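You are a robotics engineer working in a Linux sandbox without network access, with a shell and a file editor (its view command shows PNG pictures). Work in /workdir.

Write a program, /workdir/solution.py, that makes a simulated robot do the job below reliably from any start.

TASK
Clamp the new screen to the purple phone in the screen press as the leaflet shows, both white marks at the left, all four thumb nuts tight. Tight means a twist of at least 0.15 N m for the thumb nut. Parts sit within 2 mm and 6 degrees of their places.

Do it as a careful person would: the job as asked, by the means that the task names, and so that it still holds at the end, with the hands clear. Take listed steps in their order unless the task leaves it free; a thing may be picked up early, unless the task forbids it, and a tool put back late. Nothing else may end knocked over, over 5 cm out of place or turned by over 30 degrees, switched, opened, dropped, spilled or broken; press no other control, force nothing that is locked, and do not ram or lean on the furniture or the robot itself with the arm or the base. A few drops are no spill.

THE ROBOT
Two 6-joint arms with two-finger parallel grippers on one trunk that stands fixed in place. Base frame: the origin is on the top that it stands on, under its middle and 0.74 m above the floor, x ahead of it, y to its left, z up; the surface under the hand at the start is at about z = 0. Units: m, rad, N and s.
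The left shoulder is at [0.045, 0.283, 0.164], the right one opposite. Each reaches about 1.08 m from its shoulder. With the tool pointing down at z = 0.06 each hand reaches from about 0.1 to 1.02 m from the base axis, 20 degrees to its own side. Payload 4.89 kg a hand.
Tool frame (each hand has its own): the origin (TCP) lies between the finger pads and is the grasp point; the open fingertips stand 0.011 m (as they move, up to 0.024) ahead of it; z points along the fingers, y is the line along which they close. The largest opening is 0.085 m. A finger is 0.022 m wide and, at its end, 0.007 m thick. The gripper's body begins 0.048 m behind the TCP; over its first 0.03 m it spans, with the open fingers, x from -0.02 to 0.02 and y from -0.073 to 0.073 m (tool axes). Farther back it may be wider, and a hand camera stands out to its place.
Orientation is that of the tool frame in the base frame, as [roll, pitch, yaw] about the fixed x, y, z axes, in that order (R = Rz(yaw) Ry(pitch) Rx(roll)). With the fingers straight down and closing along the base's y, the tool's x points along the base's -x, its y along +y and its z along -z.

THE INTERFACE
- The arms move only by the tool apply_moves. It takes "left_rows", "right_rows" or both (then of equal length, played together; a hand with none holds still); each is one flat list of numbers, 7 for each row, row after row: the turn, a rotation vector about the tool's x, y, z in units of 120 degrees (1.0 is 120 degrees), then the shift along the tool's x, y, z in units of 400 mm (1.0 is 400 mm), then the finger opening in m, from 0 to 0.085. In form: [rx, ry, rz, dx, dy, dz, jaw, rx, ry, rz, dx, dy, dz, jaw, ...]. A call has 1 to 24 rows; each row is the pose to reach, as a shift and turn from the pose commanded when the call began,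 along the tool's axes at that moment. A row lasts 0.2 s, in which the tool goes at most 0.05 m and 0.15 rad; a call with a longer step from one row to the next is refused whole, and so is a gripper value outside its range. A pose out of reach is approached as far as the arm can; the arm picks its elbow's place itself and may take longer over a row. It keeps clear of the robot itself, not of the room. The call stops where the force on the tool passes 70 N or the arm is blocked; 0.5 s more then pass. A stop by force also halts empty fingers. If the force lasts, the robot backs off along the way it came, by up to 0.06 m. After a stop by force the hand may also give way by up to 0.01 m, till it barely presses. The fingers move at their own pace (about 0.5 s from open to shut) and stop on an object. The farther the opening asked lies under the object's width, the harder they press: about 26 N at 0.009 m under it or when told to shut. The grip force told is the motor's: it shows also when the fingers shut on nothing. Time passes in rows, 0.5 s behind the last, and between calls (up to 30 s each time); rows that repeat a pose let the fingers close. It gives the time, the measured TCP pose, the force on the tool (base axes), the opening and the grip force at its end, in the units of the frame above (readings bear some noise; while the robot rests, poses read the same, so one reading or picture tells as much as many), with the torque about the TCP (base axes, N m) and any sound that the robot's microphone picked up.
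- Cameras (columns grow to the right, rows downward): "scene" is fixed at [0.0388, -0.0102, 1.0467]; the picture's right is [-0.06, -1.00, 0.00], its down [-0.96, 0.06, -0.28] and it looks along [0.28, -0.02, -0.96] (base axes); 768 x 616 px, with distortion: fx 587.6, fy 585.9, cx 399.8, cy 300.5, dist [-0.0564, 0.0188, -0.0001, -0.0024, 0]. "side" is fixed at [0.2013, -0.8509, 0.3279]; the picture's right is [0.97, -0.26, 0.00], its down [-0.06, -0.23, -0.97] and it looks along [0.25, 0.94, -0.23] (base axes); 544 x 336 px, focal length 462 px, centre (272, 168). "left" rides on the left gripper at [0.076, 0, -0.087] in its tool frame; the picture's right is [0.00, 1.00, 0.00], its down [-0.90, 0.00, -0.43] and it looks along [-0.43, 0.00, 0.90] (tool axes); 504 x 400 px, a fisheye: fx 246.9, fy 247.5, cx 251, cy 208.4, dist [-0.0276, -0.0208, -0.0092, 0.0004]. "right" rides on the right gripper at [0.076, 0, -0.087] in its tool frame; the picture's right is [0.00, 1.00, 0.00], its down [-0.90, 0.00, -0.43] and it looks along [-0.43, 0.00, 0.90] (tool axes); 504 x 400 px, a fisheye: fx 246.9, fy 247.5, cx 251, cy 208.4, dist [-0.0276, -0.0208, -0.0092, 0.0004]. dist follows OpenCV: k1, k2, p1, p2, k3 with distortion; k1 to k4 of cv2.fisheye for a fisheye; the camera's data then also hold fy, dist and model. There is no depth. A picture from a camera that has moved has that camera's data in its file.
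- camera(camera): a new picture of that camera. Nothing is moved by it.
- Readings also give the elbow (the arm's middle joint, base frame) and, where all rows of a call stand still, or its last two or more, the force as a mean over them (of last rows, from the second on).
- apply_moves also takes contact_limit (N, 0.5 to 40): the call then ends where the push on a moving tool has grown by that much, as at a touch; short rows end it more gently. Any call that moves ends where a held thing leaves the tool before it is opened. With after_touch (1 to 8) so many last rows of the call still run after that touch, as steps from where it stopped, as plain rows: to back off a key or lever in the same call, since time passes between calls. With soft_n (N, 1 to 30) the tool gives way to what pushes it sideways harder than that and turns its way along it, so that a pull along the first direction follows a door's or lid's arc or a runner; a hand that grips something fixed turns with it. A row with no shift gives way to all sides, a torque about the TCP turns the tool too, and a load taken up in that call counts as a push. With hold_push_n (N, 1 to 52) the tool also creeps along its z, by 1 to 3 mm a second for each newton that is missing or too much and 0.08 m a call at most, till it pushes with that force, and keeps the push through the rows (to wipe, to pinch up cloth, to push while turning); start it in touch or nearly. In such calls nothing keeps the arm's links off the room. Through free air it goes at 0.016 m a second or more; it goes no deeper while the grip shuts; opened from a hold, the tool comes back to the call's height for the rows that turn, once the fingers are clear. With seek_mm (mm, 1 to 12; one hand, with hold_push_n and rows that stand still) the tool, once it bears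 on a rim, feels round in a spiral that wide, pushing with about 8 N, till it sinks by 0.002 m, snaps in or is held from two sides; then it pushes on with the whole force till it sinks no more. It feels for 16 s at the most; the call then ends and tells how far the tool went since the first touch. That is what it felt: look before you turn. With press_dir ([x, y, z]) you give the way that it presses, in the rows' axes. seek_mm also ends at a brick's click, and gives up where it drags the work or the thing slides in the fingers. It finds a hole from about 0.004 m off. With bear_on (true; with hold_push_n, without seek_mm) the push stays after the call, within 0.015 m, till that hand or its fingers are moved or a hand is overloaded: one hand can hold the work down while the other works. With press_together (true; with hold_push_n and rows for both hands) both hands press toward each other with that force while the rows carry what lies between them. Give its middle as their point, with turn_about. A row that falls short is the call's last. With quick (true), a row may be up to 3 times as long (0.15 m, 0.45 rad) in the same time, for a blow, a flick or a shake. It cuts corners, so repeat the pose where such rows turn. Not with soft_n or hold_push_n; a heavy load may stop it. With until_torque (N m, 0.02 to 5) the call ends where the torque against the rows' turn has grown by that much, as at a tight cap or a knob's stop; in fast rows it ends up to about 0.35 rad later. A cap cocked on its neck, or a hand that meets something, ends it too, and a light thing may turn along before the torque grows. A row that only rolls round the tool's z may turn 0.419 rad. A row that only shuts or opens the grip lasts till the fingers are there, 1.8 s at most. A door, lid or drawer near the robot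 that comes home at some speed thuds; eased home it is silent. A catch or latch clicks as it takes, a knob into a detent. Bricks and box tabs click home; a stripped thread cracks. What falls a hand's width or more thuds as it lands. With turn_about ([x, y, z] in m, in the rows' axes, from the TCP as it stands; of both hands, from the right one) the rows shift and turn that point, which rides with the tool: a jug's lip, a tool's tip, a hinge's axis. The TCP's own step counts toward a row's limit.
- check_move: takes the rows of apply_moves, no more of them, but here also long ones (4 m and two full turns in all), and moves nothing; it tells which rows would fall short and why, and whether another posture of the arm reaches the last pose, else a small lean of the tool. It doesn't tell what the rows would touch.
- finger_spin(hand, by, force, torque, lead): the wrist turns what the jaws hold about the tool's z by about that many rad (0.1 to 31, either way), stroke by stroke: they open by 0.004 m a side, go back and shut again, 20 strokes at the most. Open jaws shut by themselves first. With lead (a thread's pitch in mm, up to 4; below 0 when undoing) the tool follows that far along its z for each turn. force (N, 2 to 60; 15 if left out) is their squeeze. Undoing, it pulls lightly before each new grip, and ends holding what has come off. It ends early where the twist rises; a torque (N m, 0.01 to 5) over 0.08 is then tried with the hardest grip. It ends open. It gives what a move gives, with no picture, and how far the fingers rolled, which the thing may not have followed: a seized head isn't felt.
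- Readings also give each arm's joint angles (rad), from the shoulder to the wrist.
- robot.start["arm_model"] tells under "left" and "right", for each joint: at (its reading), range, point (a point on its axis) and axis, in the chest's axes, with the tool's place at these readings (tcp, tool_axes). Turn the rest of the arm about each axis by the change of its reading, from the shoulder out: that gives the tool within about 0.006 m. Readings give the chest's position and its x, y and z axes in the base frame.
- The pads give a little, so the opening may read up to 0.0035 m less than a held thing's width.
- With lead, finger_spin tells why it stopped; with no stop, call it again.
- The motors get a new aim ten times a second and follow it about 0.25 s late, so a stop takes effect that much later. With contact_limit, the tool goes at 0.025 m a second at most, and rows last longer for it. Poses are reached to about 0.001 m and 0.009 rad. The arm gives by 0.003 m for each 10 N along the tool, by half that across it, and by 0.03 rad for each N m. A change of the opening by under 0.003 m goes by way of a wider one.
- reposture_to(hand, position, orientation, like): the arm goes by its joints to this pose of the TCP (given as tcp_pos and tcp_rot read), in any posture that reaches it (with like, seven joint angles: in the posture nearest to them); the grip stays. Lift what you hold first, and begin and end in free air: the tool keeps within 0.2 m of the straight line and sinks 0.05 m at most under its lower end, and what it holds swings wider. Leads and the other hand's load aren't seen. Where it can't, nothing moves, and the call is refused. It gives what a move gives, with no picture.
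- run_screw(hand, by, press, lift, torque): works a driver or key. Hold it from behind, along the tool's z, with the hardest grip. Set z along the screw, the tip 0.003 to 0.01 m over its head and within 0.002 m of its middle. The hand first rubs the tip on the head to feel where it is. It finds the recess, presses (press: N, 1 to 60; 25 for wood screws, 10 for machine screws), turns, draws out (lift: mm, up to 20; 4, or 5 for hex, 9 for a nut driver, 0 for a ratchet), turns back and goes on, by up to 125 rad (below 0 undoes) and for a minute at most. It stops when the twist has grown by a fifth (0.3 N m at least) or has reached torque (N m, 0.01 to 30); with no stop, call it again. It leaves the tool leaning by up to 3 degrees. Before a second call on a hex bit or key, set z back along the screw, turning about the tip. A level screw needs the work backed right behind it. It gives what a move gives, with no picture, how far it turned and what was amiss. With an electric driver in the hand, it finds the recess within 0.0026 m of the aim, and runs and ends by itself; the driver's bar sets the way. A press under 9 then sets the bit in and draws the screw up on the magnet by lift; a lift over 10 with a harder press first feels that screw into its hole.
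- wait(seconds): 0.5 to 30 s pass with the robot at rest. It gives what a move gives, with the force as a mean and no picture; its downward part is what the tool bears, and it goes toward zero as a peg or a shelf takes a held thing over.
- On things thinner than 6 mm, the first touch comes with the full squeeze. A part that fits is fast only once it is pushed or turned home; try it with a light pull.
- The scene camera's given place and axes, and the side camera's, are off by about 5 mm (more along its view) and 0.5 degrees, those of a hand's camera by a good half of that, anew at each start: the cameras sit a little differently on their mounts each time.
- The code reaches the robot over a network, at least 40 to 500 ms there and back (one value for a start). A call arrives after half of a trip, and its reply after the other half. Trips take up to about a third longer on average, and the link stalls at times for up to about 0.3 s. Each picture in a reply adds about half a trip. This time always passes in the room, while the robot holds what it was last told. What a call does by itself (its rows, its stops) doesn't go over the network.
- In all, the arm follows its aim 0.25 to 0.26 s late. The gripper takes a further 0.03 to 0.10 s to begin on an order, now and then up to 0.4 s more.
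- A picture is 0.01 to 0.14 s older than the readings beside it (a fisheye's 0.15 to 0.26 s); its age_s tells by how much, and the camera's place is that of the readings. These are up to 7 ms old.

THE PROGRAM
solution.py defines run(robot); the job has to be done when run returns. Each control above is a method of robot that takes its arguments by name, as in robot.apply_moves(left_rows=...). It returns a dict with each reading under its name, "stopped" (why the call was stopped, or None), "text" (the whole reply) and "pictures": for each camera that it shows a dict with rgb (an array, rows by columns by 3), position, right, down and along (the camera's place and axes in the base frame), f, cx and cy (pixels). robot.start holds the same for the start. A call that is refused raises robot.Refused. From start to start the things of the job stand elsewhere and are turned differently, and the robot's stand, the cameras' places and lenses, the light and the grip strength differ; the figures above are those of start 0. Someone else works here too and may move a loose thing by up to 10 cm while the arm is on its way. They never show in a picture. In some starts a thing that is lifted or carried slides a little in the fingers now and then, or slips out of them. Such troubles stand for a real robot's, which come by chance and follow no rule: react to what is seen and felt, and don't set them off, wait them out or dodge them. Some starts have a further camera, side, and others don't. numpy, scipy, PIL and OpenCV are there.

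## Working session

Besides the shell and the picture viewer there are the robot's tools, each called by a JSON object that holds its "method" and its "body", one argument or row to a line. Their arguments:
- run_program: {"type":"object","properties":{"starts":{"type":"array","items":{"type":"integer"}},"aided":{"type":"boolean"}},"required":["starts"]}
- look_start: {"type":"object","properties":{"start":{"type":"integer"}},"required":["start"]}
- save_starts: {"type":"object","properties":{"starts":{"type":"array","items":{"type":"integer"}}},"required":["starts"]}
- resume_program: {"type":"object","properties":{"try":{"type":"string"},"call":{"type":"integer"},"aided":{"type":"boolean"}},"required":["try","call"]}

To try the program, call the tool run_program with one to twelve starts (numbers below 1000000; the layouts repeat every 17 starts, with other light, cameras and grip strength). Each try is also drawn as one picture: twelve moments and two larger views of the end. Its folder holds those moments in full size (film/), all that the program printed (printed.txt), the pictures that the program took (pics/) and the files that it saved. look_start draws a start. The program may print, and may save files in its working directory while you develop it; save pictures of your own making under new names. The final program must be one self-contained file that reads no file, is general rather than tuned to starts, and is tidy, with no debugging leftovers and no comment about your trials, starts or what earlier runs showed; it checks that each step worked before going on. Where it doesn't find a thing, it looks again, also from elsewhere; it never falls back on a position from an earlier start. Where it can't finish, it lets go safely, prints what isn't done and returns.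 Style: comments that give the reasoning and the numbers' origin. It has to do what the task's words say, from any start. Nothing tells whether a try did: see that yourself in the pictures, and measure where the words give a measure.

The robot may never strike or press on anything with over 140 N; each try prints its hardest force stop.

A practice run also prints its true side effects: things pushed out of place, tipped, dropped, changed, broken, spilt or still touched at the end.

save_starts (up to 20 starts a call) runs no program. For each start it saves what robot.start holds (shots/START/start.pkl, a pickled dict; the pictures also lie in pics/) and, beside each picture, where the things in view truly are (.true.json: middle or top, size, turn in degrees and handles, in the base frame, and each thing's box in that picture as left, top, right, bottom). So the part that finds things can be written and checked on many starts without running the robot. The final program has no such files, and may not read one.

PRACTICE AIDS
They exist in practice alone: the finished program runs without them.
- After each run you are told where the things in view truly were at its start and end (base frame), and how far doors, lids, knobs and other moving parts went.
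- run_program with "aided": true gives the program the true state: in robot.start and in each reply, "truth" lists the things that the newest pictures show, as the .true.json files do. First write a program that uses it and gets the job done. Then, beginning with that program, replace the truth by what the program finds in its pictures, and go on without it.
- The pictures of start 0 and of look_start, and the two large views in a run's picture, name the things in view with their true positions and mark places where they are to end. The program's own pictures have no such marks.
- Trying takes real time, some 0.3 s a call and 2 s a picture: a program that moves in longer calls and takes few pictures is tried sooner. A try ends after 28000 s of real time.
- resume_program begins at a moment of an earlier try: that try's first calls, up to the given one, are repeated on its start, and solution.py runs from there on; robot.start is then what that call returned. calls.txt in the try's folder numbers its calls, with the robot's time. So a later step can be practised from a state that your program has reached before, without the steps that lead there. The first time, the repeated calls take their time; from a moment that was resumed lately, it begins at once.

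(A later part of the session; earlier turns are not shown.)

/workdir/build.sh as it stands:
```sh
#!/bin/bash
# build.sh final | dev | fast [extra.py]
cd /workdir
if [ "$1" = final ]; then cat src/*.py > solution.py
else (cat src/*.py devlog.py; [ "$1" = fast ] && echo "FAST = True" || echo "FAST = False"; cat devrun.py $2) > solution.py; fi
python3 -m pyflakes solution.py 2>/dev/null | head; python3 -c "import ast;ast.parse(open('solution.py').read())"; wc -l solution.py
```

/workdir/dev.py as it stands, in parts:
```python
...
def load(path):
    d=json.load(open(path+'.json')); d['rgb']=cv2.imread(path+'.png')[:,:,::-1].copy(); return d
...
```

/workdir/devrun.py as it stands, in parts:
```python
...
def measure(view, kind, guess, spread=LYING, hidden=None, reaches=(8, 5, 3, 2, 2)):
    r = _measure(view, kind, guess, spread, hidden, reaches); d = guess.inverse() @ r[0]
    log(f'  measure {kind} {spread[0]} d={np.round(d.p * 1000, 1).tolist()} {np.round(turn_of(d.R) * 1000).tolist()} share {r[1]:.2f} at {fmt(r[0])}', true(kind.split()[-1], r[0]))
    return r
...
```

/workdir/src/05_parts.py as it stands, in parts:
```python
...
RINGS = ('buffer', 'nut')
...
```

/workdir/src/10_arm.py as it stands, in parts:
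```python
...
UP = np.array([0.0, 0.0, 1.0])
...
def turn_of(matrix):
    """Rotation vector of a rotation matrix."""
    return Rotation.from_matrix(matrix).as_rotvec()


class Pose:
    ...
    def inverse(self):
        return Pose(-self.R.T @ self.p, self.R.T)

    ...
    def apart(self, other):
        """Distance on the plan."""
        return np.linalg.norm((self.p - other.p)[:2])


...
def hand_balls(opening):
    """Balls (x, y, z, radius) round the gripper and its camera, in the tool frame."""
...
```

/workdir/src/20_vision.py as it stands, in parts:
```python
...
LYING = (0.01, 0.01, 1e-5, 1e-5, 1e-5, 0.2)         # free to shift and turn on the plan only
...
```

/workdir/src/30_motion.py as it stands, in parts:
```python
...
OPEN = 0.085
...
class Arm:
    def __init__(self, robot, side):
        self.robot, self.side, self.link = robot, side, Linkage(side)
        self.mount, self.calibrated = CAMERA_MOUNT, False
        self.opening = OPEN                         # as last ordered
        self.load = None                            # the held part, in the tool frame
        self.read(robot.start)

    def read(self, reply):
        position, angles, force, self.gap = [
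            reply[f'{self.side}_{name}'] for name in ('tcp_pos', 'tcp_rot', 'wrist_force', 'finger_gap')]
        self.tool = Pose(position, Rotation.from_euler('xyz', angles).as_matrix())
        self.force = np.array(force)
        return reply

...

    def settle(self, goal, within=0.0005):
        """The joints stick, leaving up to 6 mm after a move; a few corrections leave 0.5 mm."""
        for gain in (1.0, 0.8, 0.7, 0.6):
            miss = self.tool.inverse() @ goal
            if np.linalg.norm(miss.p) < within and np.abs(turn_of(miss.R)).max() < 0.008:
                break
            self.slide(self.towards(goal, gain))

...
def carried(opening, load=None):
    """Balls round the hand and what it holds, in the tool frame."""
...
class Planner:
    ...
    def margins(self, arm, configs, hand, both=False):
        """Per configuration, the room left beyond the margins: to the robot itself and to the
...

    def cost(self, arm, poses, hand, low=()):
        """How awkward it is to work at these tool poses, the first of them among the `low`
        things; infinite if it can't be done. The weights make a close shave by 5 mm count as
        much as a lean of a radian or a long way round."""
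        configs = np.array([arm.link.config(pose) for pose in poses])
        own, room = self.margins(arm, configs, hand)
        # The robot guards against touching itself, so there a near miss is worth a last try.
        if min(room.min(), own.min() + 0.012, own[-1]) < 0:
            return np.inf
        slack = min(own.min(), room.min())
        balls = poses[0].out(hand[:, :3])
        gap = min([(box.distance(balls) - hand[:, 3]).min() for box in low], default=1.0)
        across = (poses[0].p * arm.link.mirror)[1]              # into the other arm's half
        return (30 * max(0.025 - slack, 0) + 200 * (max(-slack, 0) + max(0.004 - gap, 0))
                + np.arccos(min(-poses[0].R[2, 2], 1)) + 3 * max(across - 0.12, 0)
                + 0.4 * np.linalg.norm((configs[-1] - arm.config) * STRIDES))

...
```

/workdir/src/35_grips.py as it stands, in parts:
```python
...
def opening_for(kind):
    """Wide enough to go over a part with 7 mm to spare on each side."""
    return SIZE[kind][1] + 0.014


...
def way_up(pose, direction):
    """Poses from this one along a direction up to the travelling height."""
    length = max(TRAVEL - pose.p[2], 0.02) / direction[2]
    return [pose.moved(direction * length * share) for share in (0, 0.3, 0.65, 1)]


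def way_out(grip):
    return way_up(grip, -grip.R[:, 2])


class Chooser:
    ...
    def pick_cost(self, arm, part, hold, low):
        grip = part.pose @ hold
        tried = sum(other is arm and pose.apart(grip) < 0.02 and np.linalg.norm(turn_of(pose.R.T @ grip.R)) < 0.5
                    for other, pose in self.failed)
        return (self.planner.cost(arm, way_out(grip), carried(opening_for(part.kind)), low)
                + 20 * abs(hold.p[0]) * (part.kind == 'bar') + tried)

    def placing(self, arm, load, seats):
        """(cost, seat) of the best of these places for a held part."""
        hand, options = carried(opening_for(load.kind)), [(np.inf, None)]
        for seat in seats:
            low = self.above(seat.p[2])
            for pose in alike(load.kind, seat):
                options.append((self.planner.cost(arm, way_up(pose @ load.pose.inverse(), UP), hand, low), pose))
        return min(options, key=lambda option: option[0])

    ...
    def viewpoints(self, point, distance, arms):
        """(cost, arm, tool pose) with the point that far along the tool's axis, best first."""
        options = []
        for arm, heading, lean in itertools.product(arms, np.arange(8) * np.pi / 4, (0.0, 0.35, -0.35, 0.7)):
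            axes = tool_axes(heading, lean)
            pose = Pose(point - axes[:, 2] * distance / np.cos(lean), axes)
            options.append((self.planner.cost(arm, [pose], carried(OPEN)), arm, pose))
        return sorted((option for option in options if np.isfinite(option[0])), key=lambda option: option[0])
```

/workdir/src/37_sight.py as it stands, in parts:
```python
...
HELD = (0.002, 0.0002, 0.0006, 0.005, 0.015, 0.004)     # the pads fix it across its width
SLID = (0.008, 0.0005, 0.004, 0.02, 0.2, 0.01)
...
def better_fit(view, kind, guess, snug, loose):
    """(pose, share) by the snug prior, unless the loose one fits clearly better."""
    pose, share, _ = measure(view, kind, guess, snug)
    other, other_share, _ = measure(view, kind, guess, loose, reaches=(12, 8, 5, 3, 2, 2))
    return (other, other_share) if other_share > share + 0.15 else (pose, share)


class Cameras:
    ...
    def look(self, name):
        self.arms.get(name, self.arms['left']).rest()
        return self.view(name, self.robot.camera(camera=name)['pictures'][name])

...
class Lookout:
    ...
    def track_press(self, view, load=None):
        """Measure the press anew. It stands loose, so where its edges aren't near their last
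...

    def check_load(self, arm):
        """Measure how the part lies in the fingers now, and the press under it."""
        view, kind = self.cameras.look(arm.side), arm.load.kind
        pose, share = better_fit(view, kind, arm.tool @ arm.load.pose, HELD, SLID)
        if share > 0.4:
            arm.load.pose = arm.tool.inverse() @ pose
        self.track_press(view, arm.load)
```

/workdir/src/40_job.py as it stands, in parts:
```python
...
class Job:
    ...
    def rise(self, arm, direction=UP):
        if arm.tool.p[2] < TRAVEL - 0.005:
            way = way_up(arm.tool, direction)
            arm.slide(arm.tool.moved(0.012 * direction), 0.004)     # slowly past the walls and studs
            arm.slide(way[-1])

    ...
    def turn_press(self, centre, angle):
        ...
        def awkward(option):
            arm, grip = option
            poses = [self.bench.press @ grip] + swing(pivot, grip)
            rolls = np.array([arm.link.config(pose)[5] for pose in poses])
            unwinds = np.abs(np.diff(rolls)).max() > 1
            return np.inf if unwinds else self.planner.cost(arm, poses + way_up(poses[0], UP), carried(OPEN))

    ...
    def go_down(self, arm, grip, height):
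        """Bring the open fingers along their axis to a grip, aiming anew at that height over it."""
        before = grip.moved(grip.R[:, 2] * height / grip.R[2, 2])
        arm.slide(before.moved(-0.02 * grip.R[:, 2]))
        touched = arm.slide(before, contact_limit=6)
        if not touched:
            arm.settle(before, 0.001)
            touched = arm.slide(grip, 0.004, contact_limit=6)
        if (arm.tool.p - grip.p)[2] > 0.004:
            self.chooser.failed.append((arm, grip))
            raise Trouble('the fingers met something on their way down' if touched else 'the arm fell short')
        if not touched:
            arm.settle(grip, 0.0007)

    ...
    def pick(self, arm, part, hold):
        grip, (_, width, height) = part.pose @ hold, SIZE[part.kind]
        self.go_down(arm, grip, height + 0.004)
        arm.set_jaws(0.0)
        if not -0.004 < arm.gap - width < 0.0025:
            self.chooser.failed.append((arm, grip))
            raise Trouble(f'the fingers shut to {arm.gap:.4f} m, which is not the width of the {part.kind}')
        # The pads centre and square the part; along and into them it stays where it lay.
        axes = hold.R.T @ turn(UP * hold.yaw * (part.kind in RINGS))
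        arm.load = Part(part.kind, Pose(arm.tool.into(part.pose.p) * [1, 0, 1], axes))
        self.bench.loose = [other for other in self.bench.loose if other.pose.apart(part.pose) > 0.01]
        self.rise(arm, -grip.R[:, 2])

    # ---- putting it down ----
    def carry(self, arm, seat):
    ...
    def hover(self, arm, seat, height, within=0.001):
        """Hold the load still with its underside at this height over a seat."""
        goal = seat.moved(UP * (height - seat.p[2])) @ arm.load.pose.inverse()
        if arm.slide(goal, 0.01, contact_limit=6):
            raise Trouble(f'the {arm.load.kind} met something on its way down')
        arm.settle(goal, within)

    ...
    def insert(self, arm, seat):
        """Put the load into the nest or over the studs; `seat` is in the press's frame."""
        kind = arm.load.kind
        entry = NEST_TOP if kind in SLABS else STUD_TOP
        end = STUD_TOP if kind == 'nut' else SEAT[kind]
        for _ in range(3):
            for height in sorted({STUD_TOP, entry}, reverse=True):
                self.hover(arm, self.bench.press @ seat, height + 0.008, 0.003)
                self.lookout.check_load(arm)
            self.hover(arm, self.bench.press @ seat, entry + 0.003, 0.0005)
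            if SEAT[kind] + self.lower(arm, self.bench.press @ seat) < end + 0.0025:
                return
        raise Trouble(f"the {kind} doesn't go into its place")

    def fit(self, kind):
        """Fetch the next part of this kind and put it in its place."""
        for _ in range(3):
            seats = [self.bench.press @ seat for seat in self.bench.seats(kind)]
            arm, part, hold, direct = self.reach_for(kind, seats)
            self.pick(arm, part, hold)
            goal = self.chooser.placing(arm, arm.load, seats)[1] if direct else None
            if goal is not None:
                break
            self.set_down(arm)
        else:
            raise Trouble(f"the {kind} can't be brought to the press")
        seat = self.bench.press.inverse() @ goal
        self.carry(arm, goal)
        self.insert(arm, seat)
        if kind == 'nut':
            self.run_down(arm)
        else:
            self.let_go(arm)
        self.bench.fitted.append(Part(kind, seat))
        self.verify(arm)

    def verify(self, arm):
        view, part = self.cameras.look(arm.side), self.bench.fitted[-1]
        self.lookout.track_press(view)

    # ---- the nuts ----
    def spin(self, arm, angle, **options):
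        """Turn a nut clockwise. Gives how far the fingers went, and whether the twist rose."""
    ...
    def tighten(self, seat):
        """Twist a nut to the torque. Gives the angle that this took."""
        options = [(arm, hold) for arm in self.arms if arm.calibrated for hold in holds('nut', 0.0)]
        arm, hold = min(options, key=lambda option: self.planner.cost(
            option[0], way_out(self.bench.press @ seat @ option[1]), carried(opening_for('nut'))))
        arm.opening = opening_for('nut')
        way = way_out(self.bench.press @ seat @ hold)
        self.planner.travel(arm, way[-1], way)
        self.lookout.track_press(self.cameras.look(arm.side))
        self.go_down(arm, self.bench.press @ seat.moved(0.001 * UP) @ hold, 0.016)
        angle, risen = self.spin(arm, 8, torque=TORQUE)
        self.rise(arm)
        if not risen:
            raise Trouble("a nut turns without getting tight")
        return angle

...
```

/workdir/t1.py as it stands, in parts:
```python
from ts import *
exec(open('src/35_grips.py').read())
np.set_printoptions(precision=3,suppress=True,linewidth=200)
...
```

View /workdir/tmp/a.png

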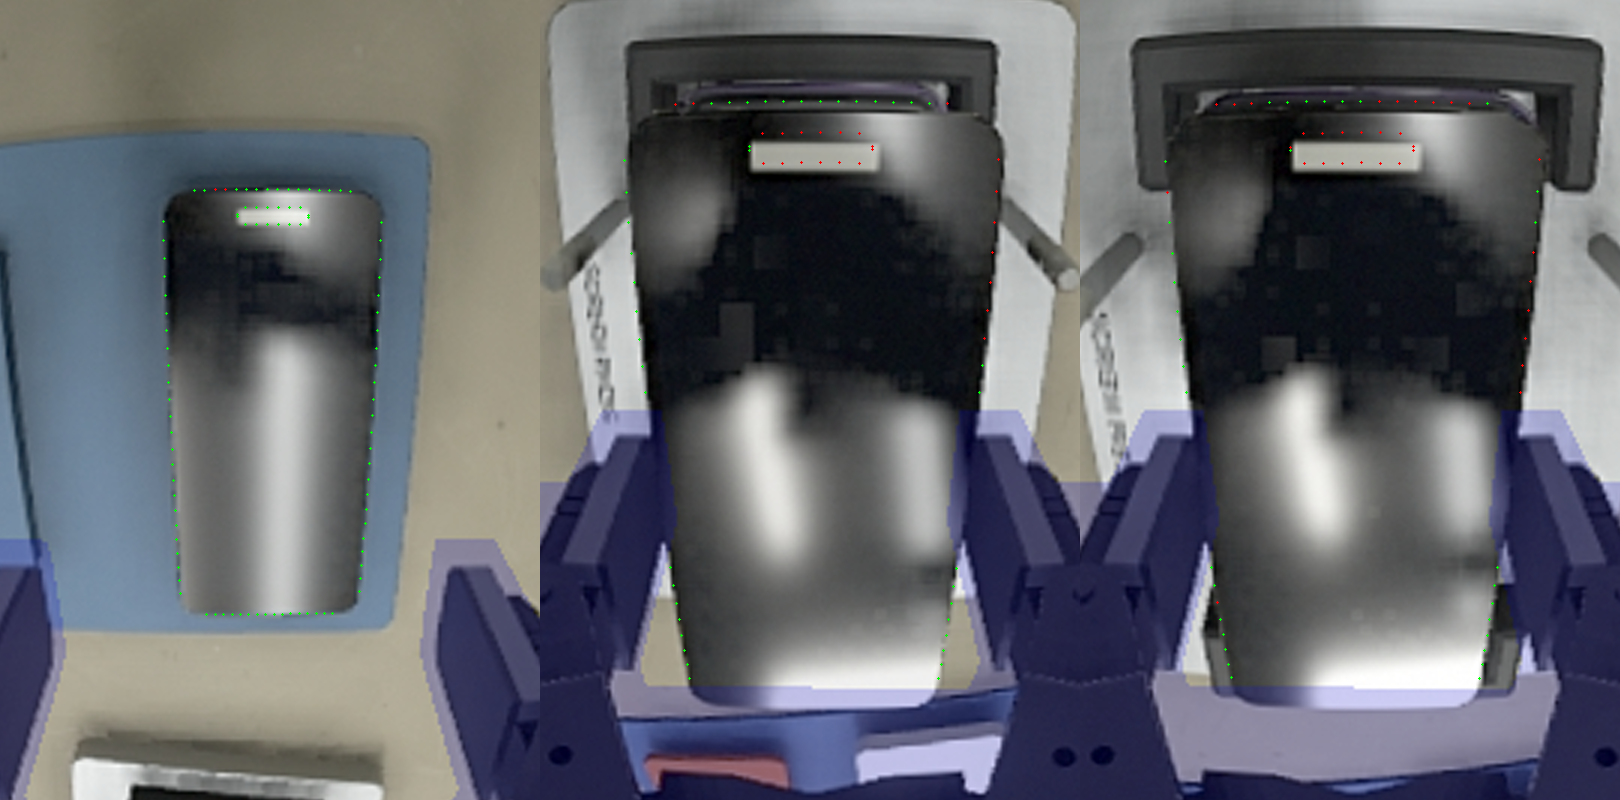

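```bash
cd /workdir; python3 - <<'E'
def sub(p,*pairs):
    s=open(p).read()
    for a,b in pairs:
        assert a in s,(p,a)
        s=s.replace(a,b)
    open(p,'w').write(s)
sub('src/30_motion.py',
('''    def cost(self, arm, poses, hand, low=()):''','''    def cost(self, arm, poses, opening, low=(), load=None):'''),
('''        own, room = self.margins(arm, configs, hand)
''','''        own, room = self.margins(arm, configs, carried(opening, load))
'''),
('''        slack = min(own.min(), room.min())
        balls''','''        slack, hand = min(own.min(), room.min()), hand_balls(opening)
        balls'''),
('''    def settle(self, goal, within=0.0005):
        """The joints stick, leaving up to 6 mm after a move; a few corrections leave 0.5 mm."""
        for gain in (1.0, 0.8, 0.7, 0.6):
            miss = self.tool.inverse() @ goal
            if np.linalg.norm(miss.p) < within and np.abs(turn_of(miss.R)).max() < 0.008:
                break
''','''    def settle(self, goal, within=0.0007):
        """The joints stick, leaving up to 6 mm after a move; a few corrections leave under 1 mm."""
        for gain in (1.0, 0.8, 0.7, 0.6):
            miss = self.tool.inverse() @ goal
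            if max(self.tool.apart(goal), abs((self.tool.p - goal.p)[2])) < within and np.abs(turn_of(miss.R)).max() < 0.01:
                break
'''),
('''        self.load = None                            # the held part, in the tool frame
''','''        self.load = None                            # the held part, in the tool frame
        self.load_seen = None                       # its pose there as the camera gave it
'''))
sub('src/35_grips.py',
("way_out(grip), carried(opening_for(part.kind)), low)","way_out(grip), opening_for(part.kind), low)"),
("        hand, options = carried(opening_for(load.kind)), [(np.inf, None)]","        options = [(np.inf, None)]"),
("                options.append((self.planner.cost(arm, way_up(pose @ load.pose.inverse(), UP), hand, low), pose))",
 "                way = way_up(pose @ load.pose.inverse(), UP)\n                options.append((self.planner.cost(arm, way, opening_for(load.kind), low, load), pose))"),
("[pose], carried(OPEN))","[pose], OPEN)"))
s=open('src/37_sight.py').read()
s=s[:s.index('    def check_load')]+'''    def note_load(self, arm):
        """See how the part looks in the fingers before it is lifted. This close, the camera is
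        off by a millimetre, so later pictures count only by how they differ from this one."""
        pose, share = better_fit(self.cameras.look(arm.side), arm.load.kind, arm.tool @ arm.load.pose, HELD, SLID)
        arm.load_seen = arm.tool.inverse() @ pose if share > 0.4 else arm.load.pose
        if np.linalg.norm(arm.load_seen.p - arm.load.pose.p) > 0.003:   # the fingers pushed it
            arm.load.pose = arm.load_seen

    def check_load(self, arm):
        """Measure whether the part has slid in the fingers, and the press under it."""
        view = self.cameras.look(arm.side)
        pose, share = better_fit(view, arm.load.kind, arm.tool @ arm.load_seen, HELD, SLID)
        seen = arm.tool.inverse() @ pose
        slide = arm.load_seen.inverse() @ seen
        if share > 0.4 and (np.linalg.norm(slide.p) > 0.0008 or np.linalg.norm(turn_of(slide.R)) > 0.025):
            arm.load.pose, arm.load_seen = arm.load.pose @ slide, seen
        self.track_press(view, arm.load)
'''
open('src/37_sight.py','w').write(s)
sub('src/40_job.py',
("way_up(poses[0], UP), carried(OPEN))","way_up(poses[0], UP), OPEN)"),
("carried(opening_for('nut'))))","opening_for('nut')))"),
("            arm.settle(grip, 0.0007)","            arm.settle(grip, 0.0008)"),
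("            arm.settle(before, 0.001)","            arm.settle(before, 0.0015)"),
("        self.rise(arm, -grip.R[:, 2])\n\n    # ---- putting","        self.lookout.note_load(arm)\n        self.rise(arm, -grip.R[:, 2])\n\n    # ---- putting"),
("entry + 0.003, 0.0005)","entry + 0.003, 0.0007)"),
('''< end + 0.0025:
                return
''','''< end + 0.0045:
                return
'''),
('''        self.insert(arm, seat)
''','''        self.insert(arm, seat)
        if kind == 'screen':                        # it alone has more than 2 mm of play in the nest
            self.hover(arm, self.bench.press @ seat, (arm.tool @ arm.load.pose).p[2] + 0.0008, 0.0007)
'''),
('''        self.lookout.track_press(view)

    # ---- the nuts''','''        self.lookout.track_press(view)
        measure(view, part.kind, self.bench.press @ part.pose, (0.0005, 0.0005, 0.006, 1e-5, 1e-5, 1e-5) if part.kind in RINGS else LYING)

    # ---- the nuts'''))
E
./build.sh dev
```

```text
1801 solution.py
```

{"method": "run_program", "body": {
  "starts": [0,6],
  "aided": true
}}

```text
start 0: the program ran to its end; ended at 1672 s after 736 calls; force stops 0; side effects: pr nut1 on the floor; picture: runs/015_start0/film.png
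truly, at the start (base frame, m): screen press middle [0.357, 0.058, 0.032], turned -98.0 degrees; screenless phone middle [0.288, 0.285, 0.016], turned -90.0 degrees; new screen middle [0.382, 0.285, 0.013], turned -90.0 degrees; silicone pad middle [0.288, -0.181, 0.014], turned -93.0 degrees; pressure plate middle [0.377, -0.175, 0.016], turned -92.0 degrees; clamp bar middle [0.166, 0.083, 0.005], turned 18.0 degrees; clamp bar middle [0.212, -0.143, 0.005], turned -1.0 degrees; rubber buffer middle [0.147, 0.26, 0.005], turned -9.0 degrees; rubber buffer middle [0.496, 0.398, 0.005], turned -124.0 degrees; rubber buffer middle [0.547, 0.281, 0.005], turned 107.0 degrees; rubber buffer middle [0.675, 0.285, 0.005], turned 6.0 degrees; thumb nut middle [0.473, -0.056, 0.007], turned -49.0 degrees; thumb nut middle [0.425, -0.07, 0.007], turned 1.0 degrees; thumb nut middle [0.485, -0.182, 0.007], turned 83.0 degrees; thumb nut middle [0.437, -0.314, 0.007], turned 161.0 degrees; lid middle [0.672, -0.32, 0.116], turned -94.0 degrees
truly, at the end (base frame, m): screen press middle [0.357, 0.06, 0.032], turned -97.0 degrees; screenless phone middle [0.356, 0.06, 0.018], turned -97.0 degrees; new screen middle [0.356, 0.06, 0.023], turned -97.0 degrees; silicone pad middle [0.356, 0.06, 0.026], turned -97.0 degrees; pressure plate middle [0.357, 0.06, 0.034], turned -97.0 degrees; clamp bar middle [0.352, 0.024, 0.043], turned 83.0 degrees; clamp bar middle [0.361, 0.096, 0.043], turned 83.0 degrees; rubber buffer middle [0.316, 0.101, 0.059], turned 162.0 degrees; rubber buffer middle [0.407, 0.09, 0.047], turned -161.0 degrees; rubber buffer middle [0.398, 0.018, 0.047], turned 136.0 degrees; rubber buffer middle [0.307, 0.03, 0.059], turned 122.0 degrees; thumb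 nut middle [0.398, 0.019, 0.06], turned 142.0 degrees; thumb nut middle [-0.729, -0.835, -0.727], turned -153.0 degrees; thumb nut middle [0.407, 0.09, 0.06], turned -67.0 degrees; thumb nut middle [0.259, 0.051, 0.007], turned -60.0 degrees; leaflet middle [0.618, 0.009, 0.133], turned -92.0 degrees
Trouble: the phone doesn't go into its place
Trouble: the buffer doesn't go into its place
Trouble: the buffer doesn't go into its place
Trouble: the buffer doesn't go into its place
Trouble: a nut turns without getting tight
Trouble: a nut turns without getting tight
Trouble: a nut turns without getting tight
Trouble: a nut turns without getting tight
Trouble: a nut turns without getting tight
Trouble: a nut turns without getting tight
Not done: 6 tries failed

start 6: the program ran to its end; ended at 1633 s after 607 calls; force stops 0; side effects: none; picture: runs/015_start6/film.png
truly, at the start (base frame, m): screen press middle [0.385, 0.097, 0.032], turned 91.0 degrees; screenless phone middle [0.288, 0.285, 0.016], turned -90.0 degrees; new screen middle [0.382, 0.285, 0.013], turned -90.0 degrees; silicone pad middle [0.291, -0.186, 0.014], turned -93.0 degrees; pressure plate middle [0.382, -0.185, 0.016], turned -90.0 degrees; clamp bar middle [0.185, -0.017, 0.005], turned 72.0 degrees; clamp bar middle [0.281, 0.076, 0.005], turned -167.0 degrees; rubber buffer middle [0.461, 0.323, 0.005], turned -161.0 degrees; rubber buffer middle [0.374, -0.036, 0.005], turned 121.0 degrees; rubber buffer middle [0.214, 0.115, 0.005], turned -178.0 degrees; rubber buffer middle [0.262, 0.173, 0.005], turned -17.0 degrees; thumb nut middle [0.49, 0.029, 0.007], turned 50.0 degrees; thumb nut middle [0.422, -0.037, 0.007], turned -29.0 degrees; thumb nut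 middle [0.508, -0.069, 0.007], turned -136.0 degrees; thumb nut middle [0.319, -0.325, 0.007], turned -89.0 degrees; lid middle [0.671, -0.32, 0.116], turned -94.0 degrees
truly, at the end (base frame, m): screen press middle [0.382, 0.098, 0.032], turned -91.0 degrees; screenless phone middle [0.381, 0.098, 0.018], turned -91.0 degrees; new screen middle [0.381, 0.098, 0.023], turned -91.0 degrees; silicone pad middle [0.381, 0.098, 0.026], turned -92.0 degrees; pressure plate middle [0.381, 0.098, 0.032], turned -91.0 degrees; clamp bar middle [0.381, 0.062, 0.043], turned 89.0 degrees; clamp bar middle [0.383, 0.134, 0.043], turned -91.0 degrees; rubber buffer middle [0.429, 0.132, 0.047], turned 149.0 degrees; rubber buffer middle [0.427, 0.06, 0.047], turned 128.0 degrees; rubber buffer middle [0.335, 0.063, 0.059], turned 13.0 degrees; rubber buffer middle [0.337, 0.135, 0.06], turned -9.0 degrees; thumb nut middle [0.354, 0.057, 0.062], turned 141.0 degrees; thumb nut middle [0.429, 0.132, 0.06], turned -116.0 degrees; thumb nut middle [0.431, -0.034, 0.013], turned 134.0 degrees; thumb nut middle [0.427, 0.06, 0.06], turned 173.0 degrees; leaflet middle [0.644, 0.043, 0.133], turned -90.0 degrees
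Trouble: the plate slipped out of the fingers
Trouble: the buffer doesn't go into its place
Trouble: the fingers shut to 0.0000 m, which is not the width of the nut
Trouble: the nut slipped out of the fingers
Trouble: the fingers met something on their way down
Trouble: what looked like a nut has other edges
Trouble: what looked like a nut has other edges
Trouble: the fingers shut to 0.0140 m, which is not the width of the nut
Trouble: what looked like a nut has other edges
Trouble: the fingers shut to 0.0143 m, which is not the width of the nut
Trouble: what looked like a nut has other edges
Not done: 6 tries failed
```

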